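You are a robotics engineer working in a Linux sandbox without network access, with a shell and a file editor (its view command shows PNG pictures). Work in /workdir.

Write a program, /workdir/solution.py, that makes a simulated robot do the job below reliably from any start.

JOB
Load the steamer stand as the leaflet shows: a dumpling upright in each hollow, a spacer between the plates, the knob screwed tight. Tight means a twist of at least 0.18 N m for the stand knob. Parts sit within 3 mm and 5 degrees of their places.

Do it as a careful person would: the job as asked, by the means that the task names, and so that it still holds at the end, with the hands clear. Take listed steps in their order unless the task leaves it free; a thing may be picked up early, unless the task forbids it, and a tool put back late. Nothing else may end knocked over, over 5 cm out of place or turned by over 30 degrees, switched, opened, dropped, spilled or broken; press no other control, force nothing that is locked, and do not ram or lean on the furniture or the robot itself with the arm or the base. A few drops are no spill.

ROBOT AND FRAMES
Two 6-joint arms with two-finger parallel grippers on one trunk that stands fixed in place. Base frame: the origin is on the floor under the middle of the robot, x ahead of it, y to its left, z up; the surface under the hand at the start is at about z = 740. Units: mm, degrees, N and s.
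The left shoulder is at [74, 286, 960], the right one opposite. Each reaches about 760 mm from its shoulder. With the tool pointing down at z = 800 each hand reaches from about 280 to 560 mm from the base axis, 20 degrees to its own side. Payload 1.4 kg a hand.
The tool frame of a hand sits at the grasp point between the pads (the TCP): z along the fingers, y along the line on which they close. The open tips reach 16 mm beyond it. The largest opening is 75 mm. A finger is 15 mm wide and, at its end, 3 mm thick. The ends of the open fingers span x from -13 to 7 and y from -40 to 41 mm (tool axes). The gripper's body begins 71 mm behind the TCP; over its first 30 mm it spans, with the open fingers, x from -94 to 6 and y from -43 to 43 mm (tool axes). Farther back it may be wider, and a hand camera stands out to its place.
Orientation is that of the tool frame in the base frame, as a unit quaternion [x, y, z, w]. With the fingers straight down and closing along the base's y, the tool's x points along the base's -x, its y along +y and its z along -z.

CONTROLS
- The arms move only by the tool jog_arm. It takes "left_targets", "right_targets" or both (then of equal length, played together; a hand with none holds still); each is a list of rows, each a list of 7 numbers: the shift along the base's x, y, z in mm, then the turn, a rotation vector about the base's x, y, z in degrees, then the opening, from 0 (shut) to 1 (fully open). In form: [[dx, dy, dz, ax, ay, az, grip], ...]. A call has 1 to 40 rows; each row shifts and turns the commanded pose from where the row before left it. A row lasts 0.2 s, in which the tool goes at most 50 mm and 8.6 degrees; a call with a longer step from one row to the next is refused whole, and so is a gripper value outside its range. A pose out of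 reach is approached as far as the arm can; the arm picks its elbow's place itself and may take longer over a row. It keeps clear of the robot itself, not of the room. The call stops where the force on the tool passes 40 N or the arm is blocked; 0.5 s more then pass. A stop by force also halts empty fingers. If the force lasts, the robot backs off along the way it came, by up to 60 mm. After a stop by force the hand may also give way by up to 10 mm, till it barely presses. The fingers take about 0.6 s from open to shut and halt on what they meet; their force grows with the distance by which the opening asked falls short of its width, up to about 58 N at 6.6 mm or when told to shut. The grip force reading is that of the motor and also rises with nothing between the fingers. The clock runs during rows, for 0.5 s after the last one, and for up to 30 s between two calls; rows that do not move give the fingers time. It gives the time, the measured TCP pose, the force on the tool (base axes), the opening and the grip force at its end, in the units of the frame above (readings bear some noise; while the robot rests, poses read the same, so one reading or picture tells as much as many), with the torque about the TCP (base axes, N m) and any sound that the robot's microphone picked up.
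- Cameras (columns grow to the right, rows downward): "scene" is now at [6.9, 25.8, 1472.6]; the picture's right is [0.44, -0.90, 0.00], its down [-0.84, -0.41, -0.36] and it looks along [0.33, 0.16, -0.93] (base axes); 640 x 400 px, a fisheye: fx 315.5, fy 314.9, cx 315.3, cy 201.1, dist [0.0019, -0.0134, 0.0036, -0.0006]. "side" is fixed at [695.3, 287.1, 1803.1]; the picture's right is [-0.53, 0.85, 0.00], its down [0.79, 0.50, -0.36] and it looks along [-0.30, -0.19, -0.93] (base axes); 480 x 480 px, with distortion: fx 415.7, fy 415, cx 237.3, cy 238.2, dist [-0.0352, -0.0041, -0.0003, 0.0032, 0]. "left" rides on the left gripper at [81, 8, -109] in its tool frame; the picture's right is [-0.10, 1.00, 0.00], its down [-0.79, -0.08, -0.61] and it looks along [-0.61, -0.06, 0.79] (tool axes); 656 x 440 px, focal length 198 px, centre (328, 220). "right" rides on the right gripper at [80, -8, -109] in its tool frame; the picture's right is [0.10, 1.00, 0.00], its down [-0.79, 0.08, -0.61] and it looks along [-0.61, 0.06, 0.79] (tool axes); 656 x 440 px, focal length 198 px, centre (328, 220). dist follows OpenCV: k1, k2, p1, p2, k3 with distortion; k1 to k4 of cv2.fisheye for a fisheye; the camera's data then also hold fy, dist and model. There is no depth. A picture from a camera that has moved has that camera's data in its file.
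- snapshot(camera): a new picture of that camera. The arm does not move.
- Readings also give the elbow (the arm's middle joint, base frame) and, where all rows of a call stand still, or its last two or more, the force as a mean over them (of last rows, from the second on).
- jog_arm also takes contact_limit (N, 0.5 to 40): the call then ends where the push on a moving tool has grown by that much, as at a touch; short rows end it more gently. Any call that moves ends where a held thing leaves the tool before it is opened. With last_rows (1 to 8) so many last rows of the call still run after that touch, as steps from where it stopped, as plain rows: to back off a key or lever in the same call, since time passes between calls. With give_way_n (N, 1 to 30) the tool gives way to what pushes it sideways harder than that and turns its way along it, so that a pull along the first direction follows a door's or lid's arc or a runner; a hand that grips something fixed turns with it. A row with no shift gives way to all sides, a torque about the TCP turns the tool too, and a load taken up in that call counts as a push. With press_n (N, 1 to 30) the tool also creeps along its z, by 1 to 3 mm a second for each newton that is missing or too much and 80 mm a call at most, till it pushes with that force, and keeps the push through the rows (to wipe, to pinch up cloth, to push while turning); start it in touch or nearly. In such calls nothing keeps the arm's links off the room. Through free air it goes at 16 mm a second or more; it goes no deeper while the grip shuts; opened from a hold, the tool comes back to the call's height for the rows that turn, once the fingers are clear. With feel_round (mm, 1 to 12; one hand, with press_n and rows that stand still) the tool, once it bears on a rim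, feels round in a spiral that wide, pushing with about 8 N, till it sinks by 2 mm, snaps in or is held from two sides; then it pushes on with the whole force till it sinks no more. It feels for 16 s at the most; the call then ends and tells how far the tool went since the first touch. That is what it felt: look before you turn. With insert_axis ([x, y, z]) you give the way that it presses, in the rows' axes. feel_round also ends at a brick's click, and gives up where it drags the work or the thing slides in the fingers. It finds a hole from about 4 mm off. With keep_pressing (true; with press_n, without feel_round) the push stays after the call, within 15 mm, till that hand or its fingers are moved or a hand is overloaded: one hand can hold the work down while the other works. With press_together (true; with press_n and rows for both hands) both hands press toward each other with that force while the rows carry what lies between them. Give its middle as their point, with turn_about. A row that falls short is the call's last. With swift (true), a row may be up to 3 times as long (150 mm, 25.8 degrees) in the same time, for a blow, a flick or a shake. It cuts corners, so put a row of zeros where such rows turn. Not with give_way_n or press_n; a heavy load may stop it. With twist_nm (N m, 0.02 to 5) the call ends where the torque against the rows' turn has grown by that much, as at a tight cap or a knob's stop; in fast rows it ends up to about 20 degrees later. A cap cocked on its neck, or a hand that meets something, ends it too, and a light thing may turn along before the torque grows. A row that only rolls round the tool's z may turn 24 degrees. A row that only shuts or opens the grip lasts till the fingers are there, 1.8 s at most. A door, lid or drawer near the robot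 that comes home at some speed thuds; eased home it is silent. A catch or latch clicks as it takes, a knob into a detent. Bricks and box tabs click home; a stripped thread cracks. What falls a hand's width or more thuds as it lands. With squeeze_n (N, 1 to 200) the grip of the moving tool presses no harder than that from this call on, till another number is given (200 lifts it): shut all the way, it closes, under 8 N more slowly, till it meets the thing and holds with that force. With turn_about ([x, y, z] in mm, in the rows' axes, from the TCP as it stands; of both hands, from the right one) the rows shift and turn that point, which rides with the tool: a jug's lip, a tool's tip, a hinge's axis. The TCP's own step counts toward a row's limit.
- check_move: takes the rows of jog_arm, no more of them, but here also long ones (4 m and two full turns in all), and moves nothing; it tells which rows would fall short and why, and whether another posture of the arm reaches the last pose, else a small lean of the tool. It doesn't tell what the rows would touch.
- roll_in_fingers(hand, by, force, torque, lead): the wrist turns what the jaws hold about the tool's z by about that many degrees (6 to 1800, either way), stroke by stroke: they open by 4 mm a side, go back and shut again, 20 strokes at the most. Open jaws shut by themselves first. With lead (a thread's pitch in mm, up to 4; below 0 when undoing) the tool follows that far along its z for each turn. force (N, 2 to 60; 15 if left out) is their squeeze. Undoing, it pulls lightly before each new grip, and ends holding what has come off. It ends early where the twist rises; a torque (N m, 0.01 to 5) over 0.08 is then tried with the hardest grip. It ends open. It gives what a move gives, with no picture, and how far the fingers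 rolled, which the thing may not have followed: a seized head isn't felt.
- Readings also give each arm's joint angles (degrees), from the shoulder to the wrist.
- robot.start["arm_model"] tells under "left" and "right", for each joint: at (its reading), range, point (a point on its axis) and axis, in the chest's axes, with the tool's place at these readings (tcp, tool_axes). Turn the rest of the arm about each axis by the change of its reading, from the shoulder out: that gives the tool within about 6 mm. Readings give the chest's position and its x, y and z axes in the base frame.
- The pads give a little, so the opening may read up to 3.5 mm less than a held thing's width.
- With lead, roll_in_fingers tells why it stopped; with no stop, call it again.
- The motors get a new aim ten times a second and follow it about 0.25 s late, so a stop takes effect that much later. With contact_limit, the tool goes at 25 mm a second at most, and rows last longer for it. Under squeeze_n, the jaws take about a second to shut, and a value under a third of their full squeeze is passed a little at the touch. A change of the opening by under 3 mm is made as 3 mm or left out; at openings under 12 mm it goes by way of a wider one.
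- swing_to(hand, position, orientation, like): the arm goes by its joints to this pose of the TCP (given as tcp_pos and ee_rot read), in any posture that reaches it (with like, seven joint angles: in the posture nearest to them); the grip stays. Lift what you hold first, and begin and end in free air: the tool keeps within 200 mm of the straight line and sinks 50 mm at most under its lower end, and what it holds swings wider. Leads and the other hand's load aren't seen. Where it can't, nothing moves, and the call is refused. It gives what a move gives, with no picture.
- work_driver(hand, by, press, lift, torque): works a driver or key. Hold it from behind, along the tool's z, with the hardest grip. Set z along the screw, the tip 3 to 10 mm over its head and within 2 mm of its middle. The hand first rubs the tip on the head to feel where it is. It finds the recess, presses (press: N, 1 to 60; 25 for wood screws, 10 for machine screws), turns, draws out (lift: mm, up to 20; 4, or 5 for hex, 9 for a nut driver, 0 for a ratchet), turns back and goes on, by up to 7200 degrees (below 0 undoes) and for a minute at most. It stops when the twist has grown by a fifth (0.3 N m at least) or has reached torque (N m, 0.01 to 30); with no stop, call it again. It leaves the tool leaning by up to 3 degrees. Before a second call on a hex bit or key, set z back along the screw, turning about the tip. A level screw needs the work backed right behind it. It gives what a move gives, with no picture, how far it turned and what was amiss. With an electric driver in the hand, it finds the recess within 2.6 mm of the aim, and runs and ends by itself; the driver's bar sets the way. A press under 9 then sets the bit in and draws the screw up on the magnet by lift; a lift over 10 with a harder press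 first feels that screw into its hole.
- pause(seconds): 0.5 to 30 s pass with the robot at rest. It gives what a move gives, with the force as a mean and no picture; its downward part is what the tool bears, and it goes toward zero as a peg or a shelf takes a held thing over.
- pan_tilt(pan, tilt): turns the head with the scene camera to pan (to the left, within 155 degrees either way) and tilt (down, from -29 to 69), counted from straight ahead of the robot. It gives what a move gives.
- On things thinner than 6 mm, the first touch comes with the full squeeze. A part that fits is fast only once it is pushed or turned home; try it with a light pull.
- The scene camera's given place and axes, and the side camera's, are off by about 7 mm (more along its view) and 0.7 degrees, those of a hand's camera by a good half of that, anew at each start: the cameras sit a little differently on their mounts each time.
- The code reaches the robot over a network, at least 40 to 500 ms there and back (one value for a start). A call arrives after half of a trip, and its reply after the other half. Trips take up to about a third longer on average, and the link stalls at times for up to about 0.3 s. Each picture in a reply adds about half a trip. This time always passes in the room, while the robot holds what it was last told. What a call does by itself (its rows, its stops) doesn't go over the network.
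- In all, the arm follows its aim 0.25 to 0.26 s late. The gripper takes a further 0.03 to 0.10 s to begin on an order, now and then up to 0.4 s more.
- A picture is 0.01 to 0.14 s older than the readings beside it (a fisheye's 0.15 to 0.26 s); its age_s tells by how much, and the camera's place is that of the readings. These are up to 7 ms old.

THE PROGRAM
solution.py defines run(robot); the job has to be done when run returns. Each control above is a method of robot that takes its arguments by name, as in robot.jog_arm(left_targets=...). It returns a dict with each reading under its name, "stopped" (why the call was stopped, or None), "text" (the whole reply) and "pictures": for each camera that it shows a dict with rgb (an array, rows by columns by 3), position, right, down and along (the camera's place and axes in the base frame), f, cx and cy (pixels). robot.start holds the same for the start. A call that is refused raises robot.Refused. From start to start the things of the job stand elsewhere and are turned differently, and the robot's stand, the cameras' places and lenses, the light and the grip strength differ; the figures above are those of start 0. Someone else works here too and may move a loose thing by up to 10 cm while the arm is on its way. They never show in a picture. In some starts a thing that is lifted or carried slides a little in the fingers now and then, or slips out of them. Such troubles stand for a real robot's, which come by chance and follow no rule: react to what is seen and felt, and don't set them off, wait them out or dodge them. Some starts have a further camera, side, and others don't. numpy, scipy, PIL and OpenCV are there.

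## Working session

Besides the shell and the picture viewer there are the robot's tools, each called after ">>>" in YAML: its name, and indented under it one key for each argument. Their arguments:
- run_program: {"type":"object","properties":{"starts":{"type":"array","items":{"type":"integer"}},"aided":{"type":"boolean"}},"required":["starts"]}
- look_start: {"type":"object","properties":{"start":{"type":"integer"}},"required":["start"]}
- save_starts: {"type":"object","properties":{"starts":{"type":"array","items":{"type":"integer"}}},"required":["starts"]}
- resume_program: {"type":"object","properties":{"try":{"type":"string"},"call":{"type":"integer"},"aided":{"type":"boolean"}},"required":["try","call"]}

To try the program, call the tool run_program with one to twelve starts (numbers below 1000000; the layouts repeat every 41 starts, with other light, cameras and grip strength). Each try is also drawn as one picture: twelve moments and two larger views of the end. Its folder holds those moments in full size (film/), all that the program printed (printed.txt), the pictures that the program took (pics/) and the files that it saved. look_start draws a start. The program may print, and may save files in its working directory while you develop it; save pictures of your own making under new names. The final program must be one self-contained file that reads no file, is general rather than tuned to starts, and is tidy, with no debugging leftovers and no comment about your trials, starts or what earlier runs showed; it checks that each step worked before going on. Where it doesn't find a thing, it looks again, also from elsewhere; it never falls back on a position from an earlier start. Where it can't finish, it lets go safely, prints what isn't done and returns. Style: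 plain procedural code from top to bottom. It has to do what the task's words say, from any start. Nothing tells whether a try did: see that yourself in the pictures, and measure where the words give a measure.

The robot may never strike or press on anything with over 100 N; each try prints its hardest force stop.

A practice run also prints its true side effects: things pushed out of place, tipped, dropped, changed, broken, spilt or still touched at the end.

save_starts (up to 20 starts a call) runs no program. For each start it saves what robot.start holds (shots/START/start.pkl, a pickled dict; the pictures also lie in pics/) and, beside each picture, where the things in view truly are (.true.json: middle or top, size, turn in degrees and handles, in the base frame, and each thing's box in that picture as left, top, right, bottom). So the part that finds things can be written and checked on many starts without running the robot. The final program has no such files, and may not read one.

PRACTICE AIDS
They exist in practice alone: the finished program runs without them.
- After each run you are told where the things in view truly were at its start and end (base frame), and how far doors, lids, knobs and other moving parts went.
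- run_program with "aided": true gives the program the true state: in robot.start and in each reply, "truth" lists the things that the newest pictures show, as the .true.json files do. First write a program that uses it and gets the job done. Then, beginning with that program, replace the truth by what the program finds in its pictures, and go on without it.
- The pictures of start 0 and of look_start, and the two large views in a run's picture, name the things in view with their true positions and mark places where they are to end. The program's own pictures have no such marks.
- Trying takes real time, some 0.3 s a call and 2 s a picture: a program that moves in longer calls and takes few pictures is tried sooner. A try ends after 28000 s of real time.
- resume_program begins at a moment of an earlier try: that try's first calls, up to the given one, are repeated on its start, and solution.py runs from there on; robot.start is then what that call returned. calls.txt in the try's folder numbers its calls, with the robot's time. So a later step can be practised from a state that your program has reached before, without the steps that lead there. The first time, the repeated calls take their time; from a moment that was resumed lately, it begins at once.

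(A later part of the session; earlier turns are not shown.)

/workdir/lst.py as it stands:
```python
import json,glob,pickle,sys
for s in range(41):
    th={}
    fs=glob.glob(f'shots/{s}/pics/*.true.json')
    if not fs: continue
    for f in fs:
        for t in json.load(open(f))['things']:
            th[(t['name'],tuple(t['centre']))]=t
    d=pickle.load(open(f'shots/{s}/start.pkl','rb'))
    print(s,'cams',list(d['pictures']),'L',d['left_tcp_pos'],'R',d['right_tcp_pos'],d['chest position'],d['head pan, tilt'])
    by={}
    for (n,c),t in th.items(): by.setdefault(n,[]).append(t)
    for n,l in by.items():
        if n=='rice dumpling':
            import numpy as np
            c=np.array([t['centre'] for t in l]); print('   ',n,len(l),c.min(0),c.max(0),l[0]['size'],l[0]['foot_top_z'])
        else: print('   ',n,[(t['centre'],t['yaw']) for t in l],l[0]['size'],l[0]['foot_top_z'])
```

View /workdir/v/a.png

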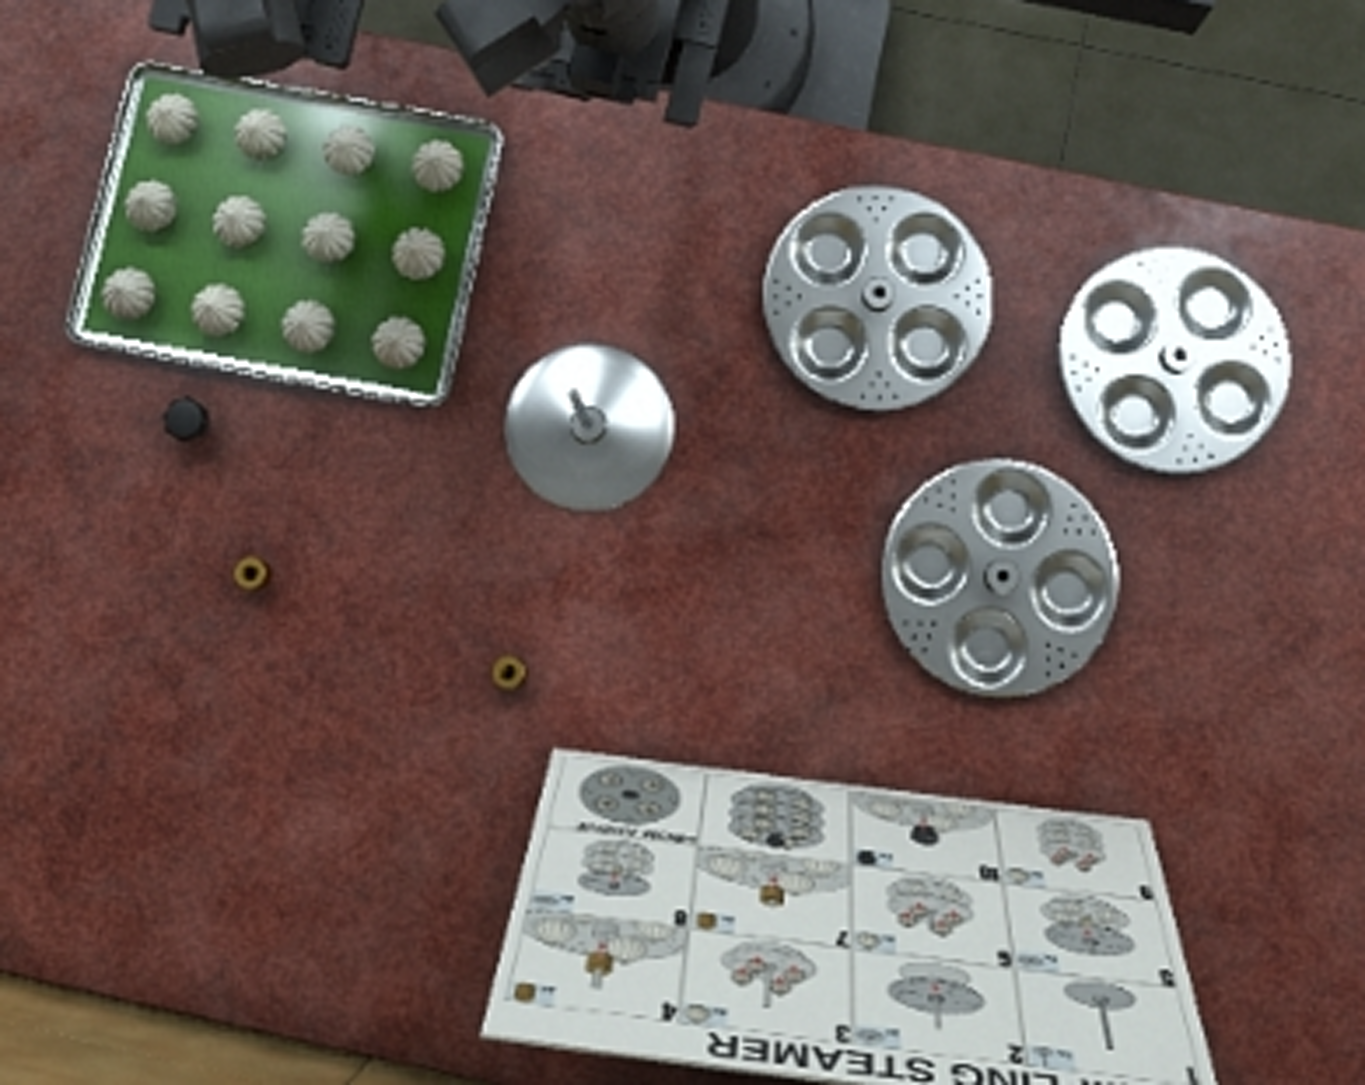

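View /workdir/v/b.png

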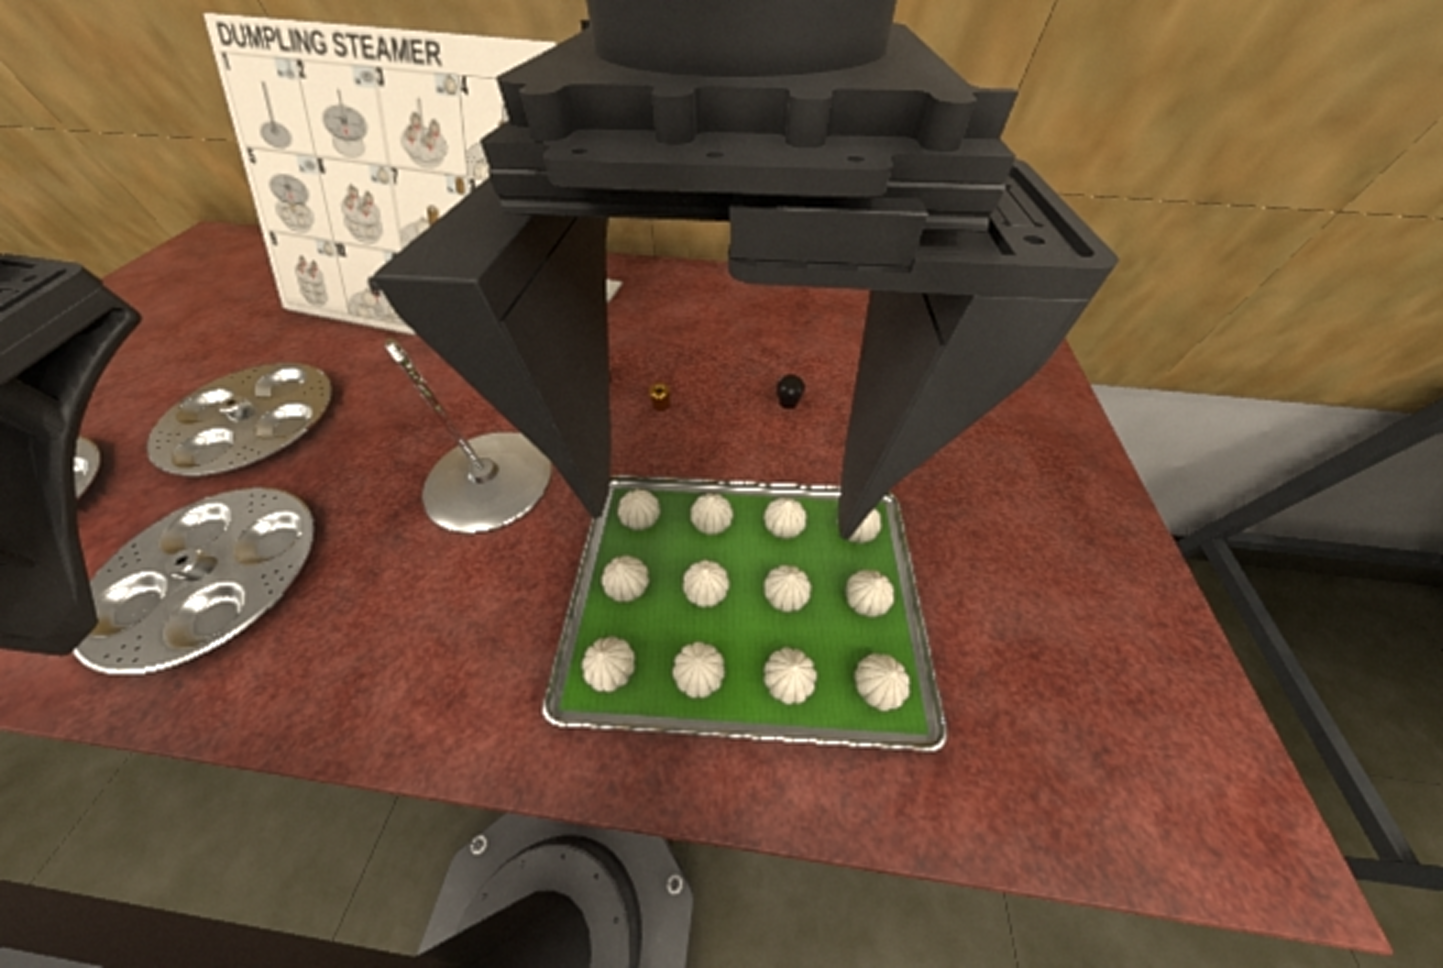

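>>> save_starts:
  starts: [20,21,22,23,24]

```text
shots/20: start.pkl, pics/000_scene.true.json, pics/000_right.true.json, pics/000_left.true.json, pics/000_side.true.json
shots/21: start.pkl, pics/000_scene.true.json, pics/000_right.true.json, pics/000_left.true.json, pics/000_side.true.json
shots/22: start.pkl, pics/000_scene.true.json, pics/000_right.true.json, pics/000_left.true.json, pics/000_side.true.json
shots/23: start.pkl, pics/000_scene.true.json, pics/000_right.true.json, pics/000_left.true.json, pics/000_side.true.json
shots/24: start.pkl, pics/000_scene.true.json, pics/000_right.true.json, pics/000_left.true.json, pics/000_side.true.json
```

```bash
cd /workdir; cat > kin.py <<'E'
import numpy as np
from scipy.spatial.transform import Rotation as Rot
JI=[0,1,3,4,5,6]
def rotv(v): return Rot.from_rotvec(np.radians(v)).as_matrix()
def logr(R): return np.degrees(Rot.from_matrix(R).as_rotvec())
def fk(m,q,full=False):
    R=np.eye(3); t=np.zeros(3); ax=[];pt=[]
    for i in JI:
        a=np.array(m['axis'][i]); a=a/np.linalg.norm(a); p=np.array(m['point'][i])
        ax.append(R@a); pt.append(R@p+t+[0,0,960])
        Q=rotv(a*(q[i]-m['at'][i]))
        t=t+R@(p-Q@p); R=R@Q
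    P=R@np.array(m['tcp'])+t+[0,0,960]; T=R@np.array(m['tool_axes']).T
    return (P,T,np.array(ax),np.array(pt)) if full else (P,T)
def ik(m,P,T,q0,it=60):
    q=np.array(q0,float); lo=np.array(m['range'])[:,0]; hi=np.array(m['range'])[:,1]
    for k in range(it):
        p,t,ax,pt=fk(m,q,True)
        e=np.r_[P-p,np.radians(logr(T@t.T))*200]
        if np.linalg.norm(e)<0.05: break
        J=np.vstack([np.cross(ax,p-pt).T,ax.T*200])
        d=J.T@np.linalg.solve(J@J.T+25*np.eye(6),e)
        d=np.degrees(d); d*=min(1,20/abs(d).max())
        q[JI]+=d; q=np.clip(q,lo,hi)
    return q,np.linalg.norm(e)
DOWN=np.diag([-1.,1,-1])
def ori(yaw,tilt,roll=0):
    # tilt>0: fingers lean away from the camera side (outward); tilt<0: fingers lean to the camera side
    return rotv([0,0,yaw])@rotv([0,-tilt,0])@rotv([roll,0,0])@DOWN
E
python3 -c "
from kin import *
import pickle
np.set_printoptions(precision=2,suppress=True,linewidth=150)
d0=pickle.load(open('shots/0/start.pkl','rb'))
for s in range(0,8):
  d=pickle.load(open(f'shots/{s}/start.pkl','rb'))
  for h in ['left','right']:
    P,T=fk(d0['arm_model'][h],d[h+'_joint angles'])
    c=d['pictures'][h]; Rt=Rot.from_quat(d[h+'_ee_rot']).as_matrix()
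    print(s,h,P-d[h+'_tcp_pos'],logr(T@Rt.T), Rt.T@(c['position']-d[h+'_tcp_pos']),Rt.T@c['along'],c['f'],c['cx'],c['cy'])
m=d0['arm_model']['left']
print(fk(m,[0,0,0,90,0,90,0],True))
m=d0['arm_model']['right']
print(fk(m,[0,0,0,90,0,90,0],True))
for h in ['left','right']:
  m=d0['arm_model'][h]; sy=300 if h=='left' else -300
  for z in [760,800,930,1000]:
   for tilt in [-30,-20,0,20,40,60,90]:
    ok=[r for r in range(100,900,20) if ik(m,np.array([60+r,sy,z]),ori(0,tilt),[0,30,0,80,60,90,0])[1]<1]
    print(h,z,tilt,ok[:1],ok[-1:])
  break
"
python3 lst.py | tail -25
```

```text
0 left [ 0.11 -0.13  0.47] [-0.1  -0.09  0.01] [  80.45    7.11 -109.85] [-0.61 -0.06  0.79] 197.9 328.0 220.0
0 right [ 0.16 -0.11  0.14] [ 0.06 -0.07 -0.14] [  80.06   -8.72 -109.9 ] [-0.61  0.06  0.79] 197.9 328.0 220.0
1 left [ 0.22  0.   -0.31] [ 0.02 -0.08  0.01] [  80.07    8.39 -109.86] [-0.61 -0.06  0.79] 197.9 328.0 220.0
1 right [-0.07 -0.33 -0.14] [ 0.06  0.07 -0.14] [  79.79   -7.52 -109.76] [-0.61  0.06  0.79] 197.9 328.0 220.0
2 left [-0.11  0.16 -0.24] [0.04 0.1  0.01] [  79.33    7.26 -110.15] [-0.61 -0.06  0.79] 197.9 328.0 220.0
2 right [-0.13 -0.04 -0.07] [ 0.01  0.   -0.06] [  79.97   -8.24 -109.81] [-0.61  0.06  0.79] 197.9 328.0 220.0
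3 left [ 0.3  -0.27 -0.37] [-0.05  0.01 -0.02] [  80.17    8.64 -109.73] [-0.61 -0.06  0.79] 197.9 328.0 220.0
3 right [-0.08 -0.26  0.08] [ 0.05 -0.04 -0.02] [  79.89   -7.54 -110.1 ] [-0.61  0.06  0.79] 197.9 328.0 220.0
4 left [ 0.25 -0.22 -0.04] [-0.   -0.02  0.03] [  80.05    7.04 -109.9 ] [-0.61 -0.06  0.79] 197.9 328.0 220.0
4 right [-0.1  -0.02  0.25] [ 0.08 -0.02 -0.02] [  80.12   -8.46 -109.92] [-0.61  0.06  0.79] 197.9 328.0 220.0
5 left [-0.02  0.11 -0.25] [ 0.07  0.1  -0.04] [  79.64    7.01 -108.42] [-0.61 -0.06  0.79] 197.9 328.0 220.0
5 right [ 0.07 -0.11  0.06] [ 0.03 -0.05 -0.02] [  80.94   -8.23 -109.88] [-0.61  0.06  0.79] 197.9 328.0 220.0
6 left [-0.03  0.12 -0.01] [-0.07  0.1  -0.01] [  80.32    7.93 -110.35] [-0.61 -0.06  0.79] 197.9 328.0 220.0
6 right [0.19 0.05 0.14] [ 0.03 -0.09 -0.  ] [  80.84   -7.92 -109.64] [-0.61  0.06  0.79] 197.9 328.0 220.0
7 left [0.05 0.09 0.19] [-0.07 -0.01 -0.01] [  80.82    7.45 -110.11] [-0.61 -0.06  0.79] 197.9 328.0 220.0
7 right [ 0.2   0.11 -0.05] [ 0.07 -0.    0.09] [  80.4    -8.36 -109.63] [-0.61  0.06  0.79] 197.9 328.0 220.0
(array([ 565.37,  300.06, 1239.95]), array([[ 0., -0.,  1.],
       [ 0.,  1.,  0.],
       [-1.,  0.,  0.]]), array([[ 0.,  0., -1.],
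       [-0.,  1.,  0.],
       [-0.,  1., -0.],
       [-0.,  1., -0.],
       [-0., -0.,  1.],
       [-1., -0., -0.]]), array([[  60.  ,  300.  ,  919.1 ],
       [  80.02,  299.99,  960.  ],
       [  79.99,  299.94, 1224.01],
       [ 325.04,  299.97, 1283.96],
       [ 399.03,  300.02, 1323.47],
       [ 434.34,  300.04, 1283.99]]))
(array([ 565.35, -299.99, 1239.89]), array([[-0., -0.,  1.],
       [ 0.,  1.,  0.],
       [-1.,  0.,  0.]]), array([[ 0.,  0.,  1.],
       [-0.,  1.,  0.],
       [-0.,  1., -0.],
       [-0.,  1., -0.],
       [ 0.,  0., -1.],
       [ 1.,  0.,  0.]]), array([[  60.  , -300.  ,  919.1 ],
       [  79.97, -299.97,  960.  ],
       [  80.05, -299.94, 1224.05],
       [ 325.04, -300.01, 1283.96],
       [ 399.03, -299.98, 1323.42],
       [ 434.35, -299.98, 1283.9 ]]))
left 760 -30 [100] [340]
left 760 -20 [100] [400]
left 760 0 [100] [480]
left 760 20 [140] [560]
left 760 40 [240] [640]
left 760 60 [320] [720]
left 760 90 [580] [740]
left 800 -30 [100] [340]
left 800 -20 [100] [380]
left 800 0 [100] [480]
left 800 20 [100] [560]
left 800 40 [220] [640]
left 800 60 [300] [720]
left 800 90 [560] [760]
left 930 -30 [100] [220]
left 930 -20 [100] [280]
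left 930 0 [100] [420]
left 930 20 [100] [520]
left 930 40 [100] [620]
left 930 60 [180] [700]
left 930 90 [400] [760]
left 1000 -30 [] []
left 1000 -20 [] []
left 1000 0 [100] [340]
left 1000 20 [100] [480]
left 1000 40 [100] [580]
left 1000 60 [120] [680]
left 1000 90 [240] [760]
20 cams ['scene', 'right', 'left', 'side'] L [293.7, 407.1, 957.0] R [322.9, -226.0, 959.5] [0.2, -0.0, 960.1] [3.8, 68.8]
    steamer stand [([420.0, 32.0, 824.0], -87.0)] [124.0, 124.0, 168.0] [740.0, 908.0]
    steamer plate [([337.0, 239.0, 754.0], -93.0), ([407.0, 525.0, 754.0], -32.0), ([518.0, 365.0, 754.0], -50.0)] [168.0, 168.0, 28.0] [740.0, 768.0]
    rice dumpling 10 [ 301. -335.  764.] [ 445. -128.  764.] [38.0, 36.0, 40.0] [744.0, 783.0]
    brass spacer [([525.0, 0.0, 752.0], 82.0), ([581.0, -48.0, 752.0], -56.0)] [22.0, 22.0, 24.0] [740.0, 764.0]
21 cams ['scene', 'right', 'left', 'side'] L [296.2, 153.3, 990.8] R [309.4, -122.2, 959.2] [0.2, -0.2, 959.9] [40.8, 68.8]
    steamer stand [([431.0, 165.0, 824.0], -85.0)] [124.0, 124.0, 168.0] [740.0, 908.0]
    steamer plate [([341.0, 364.0, 754.0], -90.0), ([358.0, 597.0, 754.0], -63.0), ([563.0, 505.0, 754.0], -53.0)] [168.0, 168.0, 28.0] [740.0, 768.0]
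    rice dumpling 10 [ 292. -187.  764.] [442.  22. 764.] [38.0, 36.0, 40.0] [744.0, 783.0]
    brass spacer [([673.0, 114.0, 752.0], -91.0), ([524.0, 41.0, 752.0], -60.0)] [22.0, 22.0, 24.0] [740.0, 764.0]
22 cams ['scene', 'right', 'left', 'side'] L [371.7, 205.1, 961.0] R [351.1, -178.6, 960.2] [0.1, 0.2, 960.1] [28.3, 68.8]
    steamer stand [([434.0, 151.0, 824.0], -24.0)] [124.0, 124.0, 168.0] [740.0, 908.0]
    steamer plate [([360.0, 350.0, 754.0], -84.0), ([350.0, 610.0, 754.0], -67.0), ([518.0, 465.0, 754.0], -50.0)] [168.0, 168.0, 28.0] [740.0, 768.0]
    rice dumpling 10 [ 309. -201.  764.] [447.   7. 764.] [38.0, 36.0, 40.0] [744.0, 783.0]
    brass spacer [([633.0, 116.0, 752.0], -76.0), ([539.0, 7.0, 752.0], -150.0)] [22.0, 22.0, 24.0] [740.0, 764.0]
23 cams ['scene', 'right', 'left', 'side'] L [250.8, 102.5, 1012.0] R [304.5, -136.5, 991.6] [-0.1, -0.1, 960.0] [11.7, 65.8]
    steamer stand [([422.0, 125.0, 824.0], -80.0)] [124.0, 124.0, 168.0] [740.0, 908.0]
    steamer plate [([338.0, 298.0, 754.0], -89.0), ([402.0, 578.0, 754.0], -52.0), ([518.0, 415.0, 754.0], -50.0)] [168.0, 168.0, 28.0] [740.0, 768.0]
    rice dumpling 10 [ 299. -246.  764.] [456. -36. 764.] [38.0, 36.0, 40.0] [744.0, 783.0]
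    brass spacer [([642.0, -8.0, 752.0], -80.0), ([550.0, -61.0, 752.0], 100.0)] [22.0, 22.0, 24.0] [740.0, 764.0]
24 cams ['scene', 'right', 'left', 'side'] L [259.8, 86.5, 1018.2] R [344.0, -191.7, 959.1] [0.0, 0.1, 960.1] [-15.9, 47.4]
    steamer stand [([591.0, 83.0, 824.0], -111.0)] [124.0, 124.0, 168.0] [740.0, 908.0]
    steamer plate [([446.0, 265.0, 754.0], -90.0), ([477.0, 488.0, 754.0], -85.0), ([651.0, 380.0, 754.0], -41.0)] [168.0, 168.0, 28.0] [740.0, 768.0]
    rice dumpling 10 [ 395. -294.  764.] [552. -84. 764.] [38.0, 36.0, 40.0] [744.0, 783.0]
    brass spacer [([729.0, 14.0, 752.0], 85.0), ([700.0, -127.0, 752.0], -88.0)] [22.0, 22.0, 24.0] [740.0, 764.0]
```

```bash
cd /workdir; cat > devlib.py <<'E'
import pickle, time
np.set_printoptions(precision=1,suppress=True,linewidth=160)
LOG=[]
def keep(tag,r):
    LOG.append((tag,r)); return r
def dump():
    pickle.dump(LOG,open('log.pkl','wb'))
def pose(r,h): return np.array(r[h+'_tcp_pos']),Rot.from_quat(r[h+'_ee_rot']).as_matrix()
class Arm:
    def __init__(s,robot,h):
        s.robot=robot; s.h=h; s.P,s.R=pose(robot.start,h); s.g=1.0; s.r=robot.start; s.m=robot.start['arm_model'][h]
    def go(s,P=None,R=None,g=None,step=35,hold=0,tag='go',**kw):
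        P=s.P if P is None else np.array(P,float); R=s.R if R is None else R; g=s.g if g is None else g
        d=P-s.P; w=logr(R@s.R.T); n=int(max(1,np.ceil(np.linalg.norm(d)/step),np.ceil(np.linalg.norm(w)/7)))
        rows=[[*map(float,d/n),*map(float,w/n),g]]*n+[[0,0,0,0,0,0,g]]*hold
        t=time.time()
        r=s.robot.jog_arm(**{s.h+'_targets':rows},**kw); s.P,s.R,s.g,s.r=P,R,g,r
        p,q=pose(r,s.h)
        print(tag,s.h,'t',r['time'],'cmd',P,'err',p-P,logr(q@R.T),'F',r[s.h+'_contact_force'],'w',r[s.h+'_width'],'ff',r[s.h+'_finger_force'],'stop',r['stopped'],list(r['pictures']),round(time.time()-t,1))
        r['cmd']=(s.h,P,R)
        return keep(tag,r)
    def snap(s,tag='snap'):
        r=s.robot.snapshot(camera=s.h); return keep(tag,r)
E
cat > ex1.py <<'E'
def run(robot):
    keep('start',robot.start)
    try:
        L=Arm(robot,'left')
        r=L.go([400,250,1020],ori(0,20)); print(r['text']); print([k for k in r])
        r=L.go([600,280,1040],ori(0,50),hold=2)
        r=L.snap('leaf1'); print(r['text'])
        L.go([680,300,1000],ori(0,55),hold=2); L.snap('leaf2')
        L.go([500,300,1000],ori(0,20))
        L.go([400,215,900],ori(0,0),hold=2); L.snap('plate1')
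        L.go([390,215,830],ori(0,0),hold=2); L.snap('plate2')
        L.go([346,215,800],ori(0,0),hold=2); L.snap('plate3')
        L.go([380,215,900],ori(0,0))
        L.go([420,90,900],ori(-45,20),hold=2); L.snap('stand1')
        L.go([430,70,830],ori(-45,30),hold=2); L.snap('stand2')
        L.go([400,100,930],ori(-45,20))
        L.go([300,400,960],ori(0,0))
        keep('scene',robot.pan_tilt(pan=10,tilt=55))
        keep('scene',robot.snapshot(camera='scene'))
        Rr=Arm(robot,'right')
        Rr.go([390,-250,850],ori(0,0),hold=2); Rr.snap('dump')
        Rr.go([500,-250,880],ori(0,15))
        Rr.go([590,-150,810],ori(15,25),hold=2); Rr.snap('spacer')
        Rr.go([590,-270,830],ori(0,25),hold=2); Rr.snap('knob')
    finally: dump()
E
cat kin.py devlib.py ex1.py > solution.py
```

```text
(no output)
```

>>> run_program:
  starts: [0]
  aided: true

```text
start 0: the program ran to its end; ended at 32 s after 28 calls; force stops 0; side effects: none; picture: runs/004_start0/film.png
truly, at the start (base frame, mm): steamer stand middle [475.0, 20.0, 824.0], turned 41.0 degrees; steamer plate middle [346.0, 215.0, 754.0], turned -90.0 degrees; rice dumpling middle [315.0, -153.0, 764.0], turned -86.0 degrees; rice dumpling middle [319.0, -221.0, 764.0], turned -49.0 degrees; rice dumpling middle [324.0, -288.0, 764.0], turned -12.0 degrees; rice dumpling middle [328.0, -356.0, 764.0], turned 25.0 degrees; brass spacer middle [636.0, -52.0, 752.0], turned -112.0 degrees; steamer plate middle [382.0, 470.0, 754.0], turned -95.0 degrees; rice dumpling middle [382.0, -148.0, 764.0], turned -49.0 degrees; rice dumpling middle [387.0, -216.0, 764.0], turned -12.0 degrees; rice dumpling middle [392.0, -284.0, 764.0], turned 25.0 degrees; rice dumpling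 middle [396.0, -352.0, 764.0], turned 62.0 degrees; brass spacer middle [605.0, -131.0, 752.0], turned -62.0 degrees; steamer plate middle [518.0, 315.0, 754.0], turned -50.0 degrees; rice dumpling middle [450.0, -144.0, 764.0], turned -12.0 degrees; rice dumpling middle [455.0, -211.0, 764.0], turned 25.0 degrees
truly, at the end (base frame, mm): steamer stand middle [475.0, 20.0, 824.0], turned 41.0 degrees; steamer plate middle [346.0, 215.0, 754.0], turned -90.0 degrees; rice dumpling middle [315.0, -153.0, 764.0], turned -86.0 degrees; rice dumpling middle [319.0, -221.0, 764.0], turned -49.0 degrees; rice dumpling middle [324.0, -288.0, 764.0], turned -12.0 degrees; rice dumpling middle [328.0, -356.0, 764.0], turned 25.0 degrees; brass spacer middle [636.0, -52.0, 752.0], turned -112.0 degrees; steamer plate middle [382.0, 470.0, 754.0], turned -95.0 degrees; rice dumpling middle [382.0, -148.0, 764.0], turned -49.0 degrees; rice dumpling middle [387.0, -216.0, 764.0], turned -12.0 degrees; rice dumpling middle [392.0, -284.0, 764.0], turned 25.0 degrees; rice dumpling middle [396.0, -352.0, 764.0], turned 62.0 degrees; brass spacer middle [605.0, -131.0, 752.0], turned -62.0 degrees; steamer plate middle [518.0, 315.0, 754.0], turned -50.0 degrees; rice dumpling middle [450.0, -144.0, 764.0], turned -12.0 degrees; rice dumpling middle [455.0, -211.0, 764.0], turned 25.0 degrees
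 a turn about the tool's z of: [130.0, -110.0]
chest position: [-0.1, 0.0, 960.0]
chest axes: [[1.0, 0.0, 0.0], [0.0, 1.0, 0.0], [0.0, 0.0, 1.0]]
head pan, tilt: [26.0, 68.8]
['stopped', 'text', 'time', 'left_tcp_pos', 'left_ee_rot', 'left_contact_force', 'left_torque', 'left_width', 'left_finger_force', 'left_joint angles', 'left_elbow', 'right_tcp_pos', 'right_ee_rot', 'right_contact_force', 'right_torque', 'right_width', 'right_finger_force', 'right_joint angles', 'right_elbow', "left joints allow a turn about the tool's z of", 'chest position', 'chest axes', 'head pan, tilt', 'truth', 'pictures', 'cmd']
go left t 4.4 cmd [ 600.  280. 1040.] err [-8.4 -1.7 -2.8] [-0.1  1.2  0.2] F [-2.1, 0.4, -1.0] w 75.1 ff 0.0 stop None [] 0.4
taken
go left t 6.0 cmd [ 680.  300. 1000.] err [-7.1 -1.3 -1.5] [-0.2  1.   0.7] F [-2.8, 0.3, -1.0] w 75.1 ff 0.0 stop None [] 0.3
go left t 7.9 cmd [ 500.  300. 1000.] err [11.4 -0.6 -8.2] [ 0.1 -1.2  0.1] F [2.1, -0.5, 1.1] w 75.1 ff 0.0 stop None [] 0.4
go left t 9.9 cmd [400. 215. 900.] err [-1.   2.8 -0.5] [ 0.3  0.2 -0.5] F [0.9, 0.7, 0.5] w 75.1 ff 0.0 stop None [] 0.4
go left t 11.6 cmd [390. 215. 830.] err [2.5 2.  7.7] [ 0.  -1.  -0.2] F [0.6, -0.4, 0.4] w 75.1 ff 0.0 stop None [] 0.3
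go left t 13.1 cmd [346. 215. 800.] err [-1.4  2.3 -4. ] [ 0.3  0.9 -0.3] F [1.1, -0.5, -0.3] w 75.1 ff 0.1 stop None [] 0.3
go left t 14.6 cmd [380. 215. 900.] err [  2.6  -3.9 -10.1] [ 0.1 -0.5  0.1] F [-0.2, -0.1, -0.7] w 75.1 ff 0.0 stop None [] 0.4
go left t 17.1 cmd [420.  90. 900.] err [-6.6  6.1 -3. ] [1.  1.1 0.8] F [-1.4, 0.9, -1.0] w 75.1 ff 0.1 stop None [] 0.5
go left t 18.8 cmd [430.  70. 830.] err [3.4 2.  8. ] [ 0.5 -0.7  0. ] F [0.2, 0.1, 0.4] w 75.1 ff 0.0 stop None [] 0.3
go left t 20.3 cmd [400. 100. 930.] err [ 3.9 -4.1 -9.7] [-1.  -0.4  0.2] F [-0.3, 0.0, 0.6] w 75.1 ff 0.0 stop None [] 0.3
go left t 22.8 cmd [300. 400. 960.] err [ 0.5 -2.4 -0.8] [-0.2 -1.   0.8] F [-1.4, 0.0, -1.2] w 75.1 ff 0.0 stop None [] 0.5
go right t 26.1 cmd [ 390. -250.  850.] err [-1.9  3.9  4.8] [ 0.5  0.  -0.1] F [-0.8, 0.8, 0.0] w 75.1 ff 0.1 stop None [] 0.4
go right t 27.6 cmd [ 500. -250.  880.] err [-5.4  6.3  3.7] [ 0.7  0.1 -0.3] F [-2.5, 0.2, 0.3] w 75.1 ff 0.1 stop None [] 0.3
go right t 29.6 cmd [ 590. -150.  810.] err [-3.1 -2.2  6.2] [ 0.1  0.2 -1.1] F [-2.5, 0.2, 0.0] w 75.1 ff 0.1 stop None [] 0.4
go right t 31.4 cmd [ 590. -270.  830.] err [ -3.3  -0.8 -11.5] [0.1 1.5 0.8] F [3.6, 0.2, 0.4] w 75.1 ff 0.0 stop None [] 0.4
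```

```bash
cd /workdir; ls runs/004_start0 runs/004_start0/pics; head -30 runs/004_start0/printed.txt; cat > show.py <<'E'
import pickle,sys,cv2,numpy as np
def pics(run):
    L=pickle.load(open(f'{run}/log.pkl','rb'))
    return [(t,c,p,r) for t,r in L for c,p in r.get('pictures',{}).items()]
def up(p,k=2,box=None,flip=True):
    im=p['rgb'][:,:,::-1]
    if box: im=im[box[1]:box[3],box[0]:box[2]]
    if flip: im=im[::-1,::-1]
    return cv2.resize(im,None,fx=k,fy=k,interpolation=cv2.INTER_CUBIC)
if __name__=='__main__':
    for i,(t,c,p,r) in enumerate(pics(sys.argv[1])):
        print(i,t,c); cv2.imwrite(f'v/{t}_{c}.png',up(p,2,flip=c in('left','right')))
E
python3 show.py runs/004_start0
```

```text
runs/004_start0:
calls.txt
film
film.png
log.pkl
pics
printed.txt
solution.py

runs/004_start0/pics:
000_left.json
000_left.png
000_right.json
000_right.png
000_scene.json
000_scene.png
000_side.json
000_side.png
003_left.json
003_left.png
006_left.json
006_left.png
009_left.json
009_left.png
012_left.json
012_left.png
014_left.json
014_left.png
018_left.json
018_left.png
020_left.json
020_left.png
025_scene.json
025_scene.png
027_right.json
027_right.png
031_right.json
031_right.png
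033_right.json
033_right.png
go left t 2.2 cmd [ 400.  250. 1020.] err [ -4.1   0.2 -12.2] [0.7 2.8 1.8] F [-0.4, 0.8, -0.4] w 75.1 ff 0.0 stop None [] 0.4
time: 2.2
left_tcp_pos: [395.9, 250.2, 1007.8]
left_ee_rot: [-0.014, 0.989, 0.009, 0.15]
left_contact_force: [-0.4, 0.8, -0.4]
left_torque: [-0.02, 0.0, 0.03]
left_width: 75.1
left_finger_force: 0.0
left_joint angles: [9.1, 8.9, 0.0, 88.2, 66.1, 93.9, 10.1]
left_elbow: [119.9, 290.0, 1221.0]
right_tcp_pos: [319.4, -232.2, 998.5]
right_ee_rot: [-0.003, 1.0, 0.005, 0.0]
right_contact_force: [0.5, 0.3, -0.3]
right_torque: [-0.01, -0.04, -0.02]
right_width: 75.1
right_finger_force: 0.1
right_joint angles: [12.3, 8.4, 0.0, 91.3, 80.1, 89.4, 12.1]
right_elbow: [117.1, -287.0, 1221.2]
left joints allow a turn about the tool's z of: [130.0, -110.0]
chest position: [-0.1, 0.0, 960.0]
chest axes: [[1.0, 0.0, 0.0], [0.0, 1.0, 0.0], [0.0, 0.0, 1.0]]
head pan, tilt: [26.0, 68.8]
['stopped', 'text', 'time', 'left_tcp_pos', 'left_ee_rot', 'left_contact_force', 'left_torque', 'left_width', 'left_finger_force', 'left_joint angles', 'left_elbow', 'right_tcp_pos', 'right_ee_rot', 'right_contact_force', 'right_torque', 'right_width', 'right_finger_force', 'right_joint angles', 'right_elbow', "left joints allow a turn about the tool's z of", 'chest position', 'chest axes', 'head pan, tilt', 'truth', 'pictures', 'cmd']
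go left t 4.4 cmd [ 600.  280. 1040.] err [-8.4 -1.7 -2.8] [-0.1  1.2  0.2] F [-2.1, 0.4, -1.0] w 75.1 ff 0.0 stop None [] 0.4
taken
go left t 6.0 cmd [ 680.  300. 1000.] err [-7.1 -1.3 -1.5] [-0.2  1.   0.7] F [-2.8, 0.3, -1.0] w 75.1 ff 0.0 stop None [] 0.3
go left t 7.9 cmd [ 500.  300. 1000.] err [11.4 -0.6 -8.2] [ 0.1 -1.2  0.1] F [2.1, -0.5, 1.1] w 75.1 ff 0.0 stop None [] 0.4
go left t 9.9 cmd [400. 215. 900.] err [-1.   2.8 -0.5] [ 0.3  0.2 -0.5] F [0.9, 0.7, 0.5] w 75.1 ff 0.0 stop None [] 0.4
go left t 11.6 cmd [390. 215. 830.] err [2.5 2.  7.7] [ 0.  -1.  -0.2] F [0.6, -0.4, 0.4] w 75.1 ff 0.0 stop None [] 0.3
go left t 13.1 cmd [346. 215. 800.] err [-1.4  2.3 -4. ] [ 0.3  0.9 -0.3] F [1.1, -0.5, -0.3] w 75.1 ff 0.1 stop None [] 0.3
0 start scene
1 start right
2 start left
3 start side
4 leaf1 left
5 leaf2 left
6 plate1 left
7 plate2 left
8 plate3 left
9 stand1 left
10 stand2 left
11 scene scene
12 dump right
13 spacer right
14 knob right
```

View /workdir/v/leaf2_left.png

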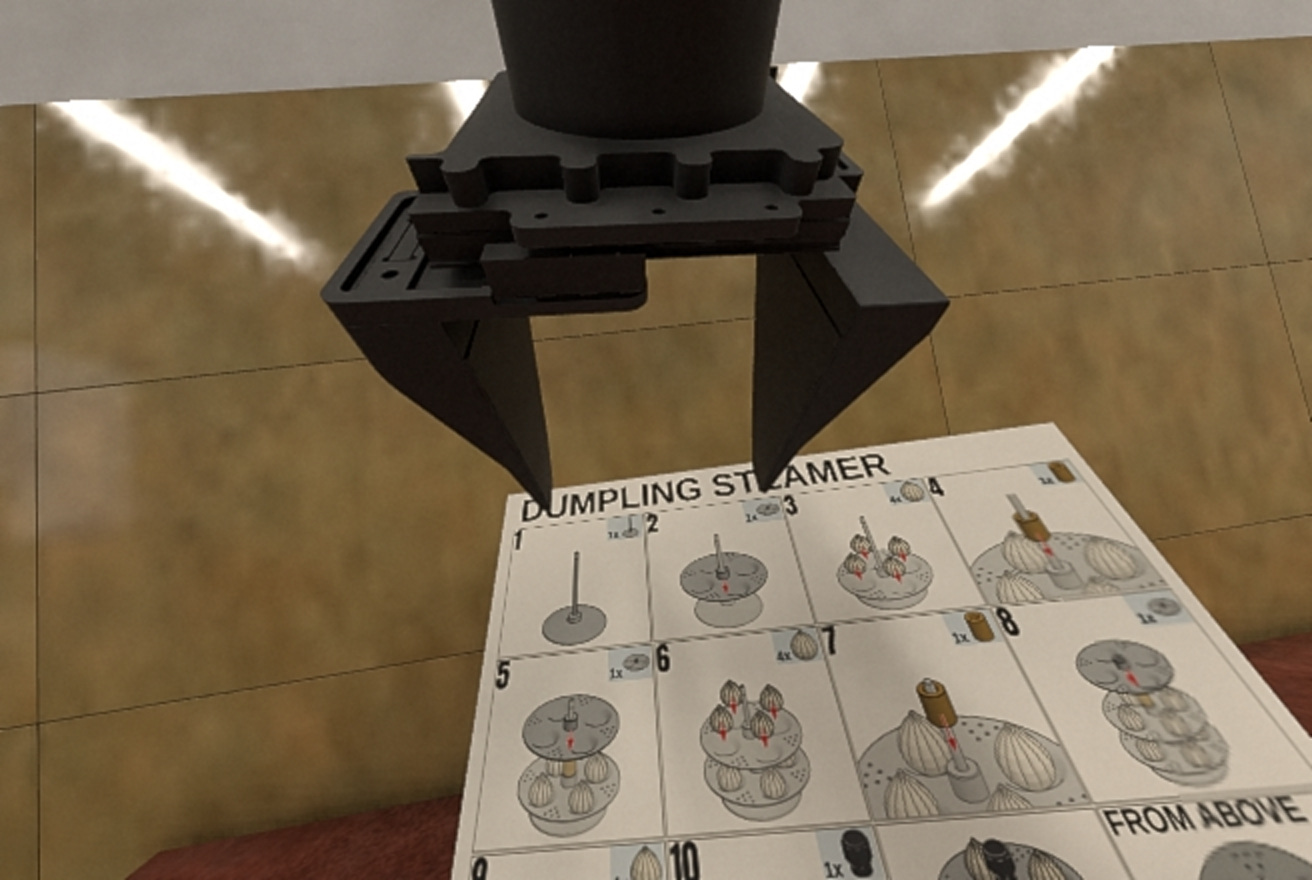

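View /workdir/v/plate3_left.png

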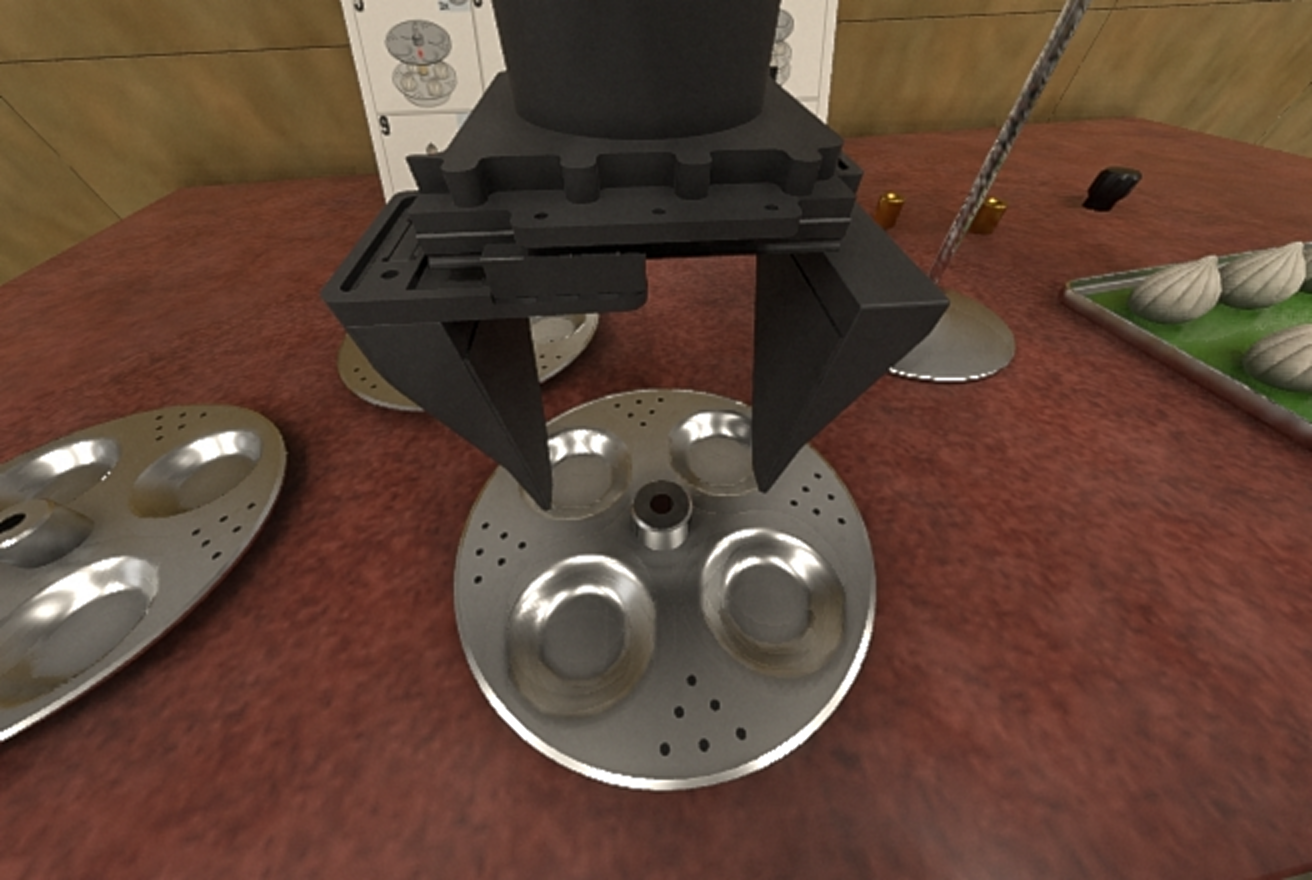

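View /workdir/v/stand2_left.png

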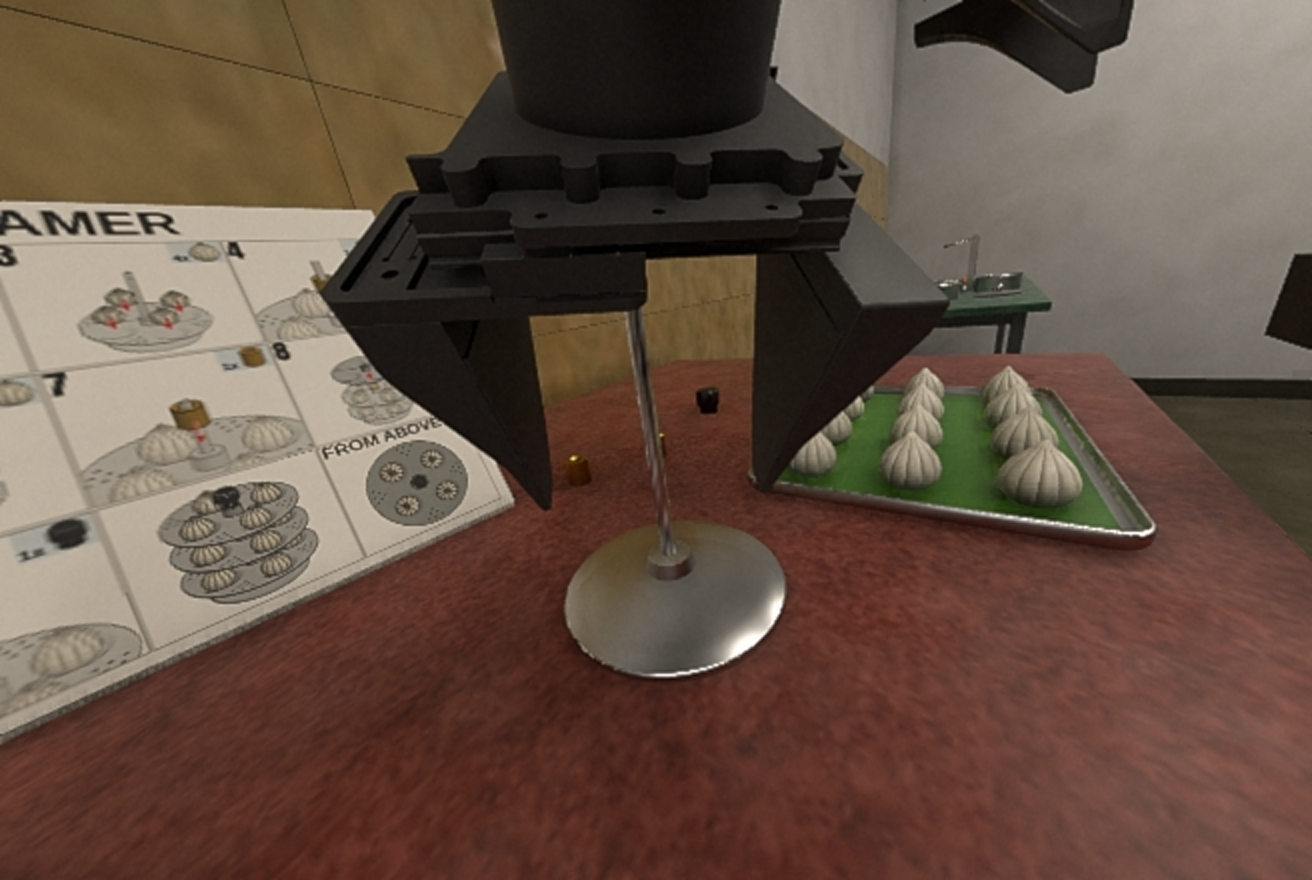

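```bash
cd /workdir; python3 -c "
from show import *
P={t+'_'+c:p for t,c,p,r in pics('runs/004_start0')}
a=up(P['spacer_right'],4,(230,90,430,240)); b=up(P['knob_right'],4,(230,90,430,240))
c=up(P['dump_right'],2,(128,0,528,300)); d=up(P['stand1_left'],4,(230,60,430,210))
cv2.imwrite('v/a.png',np.vstack([np.hstack([a,b]),np.hstack([c,d])]))
"
```

```text
(no output)
```

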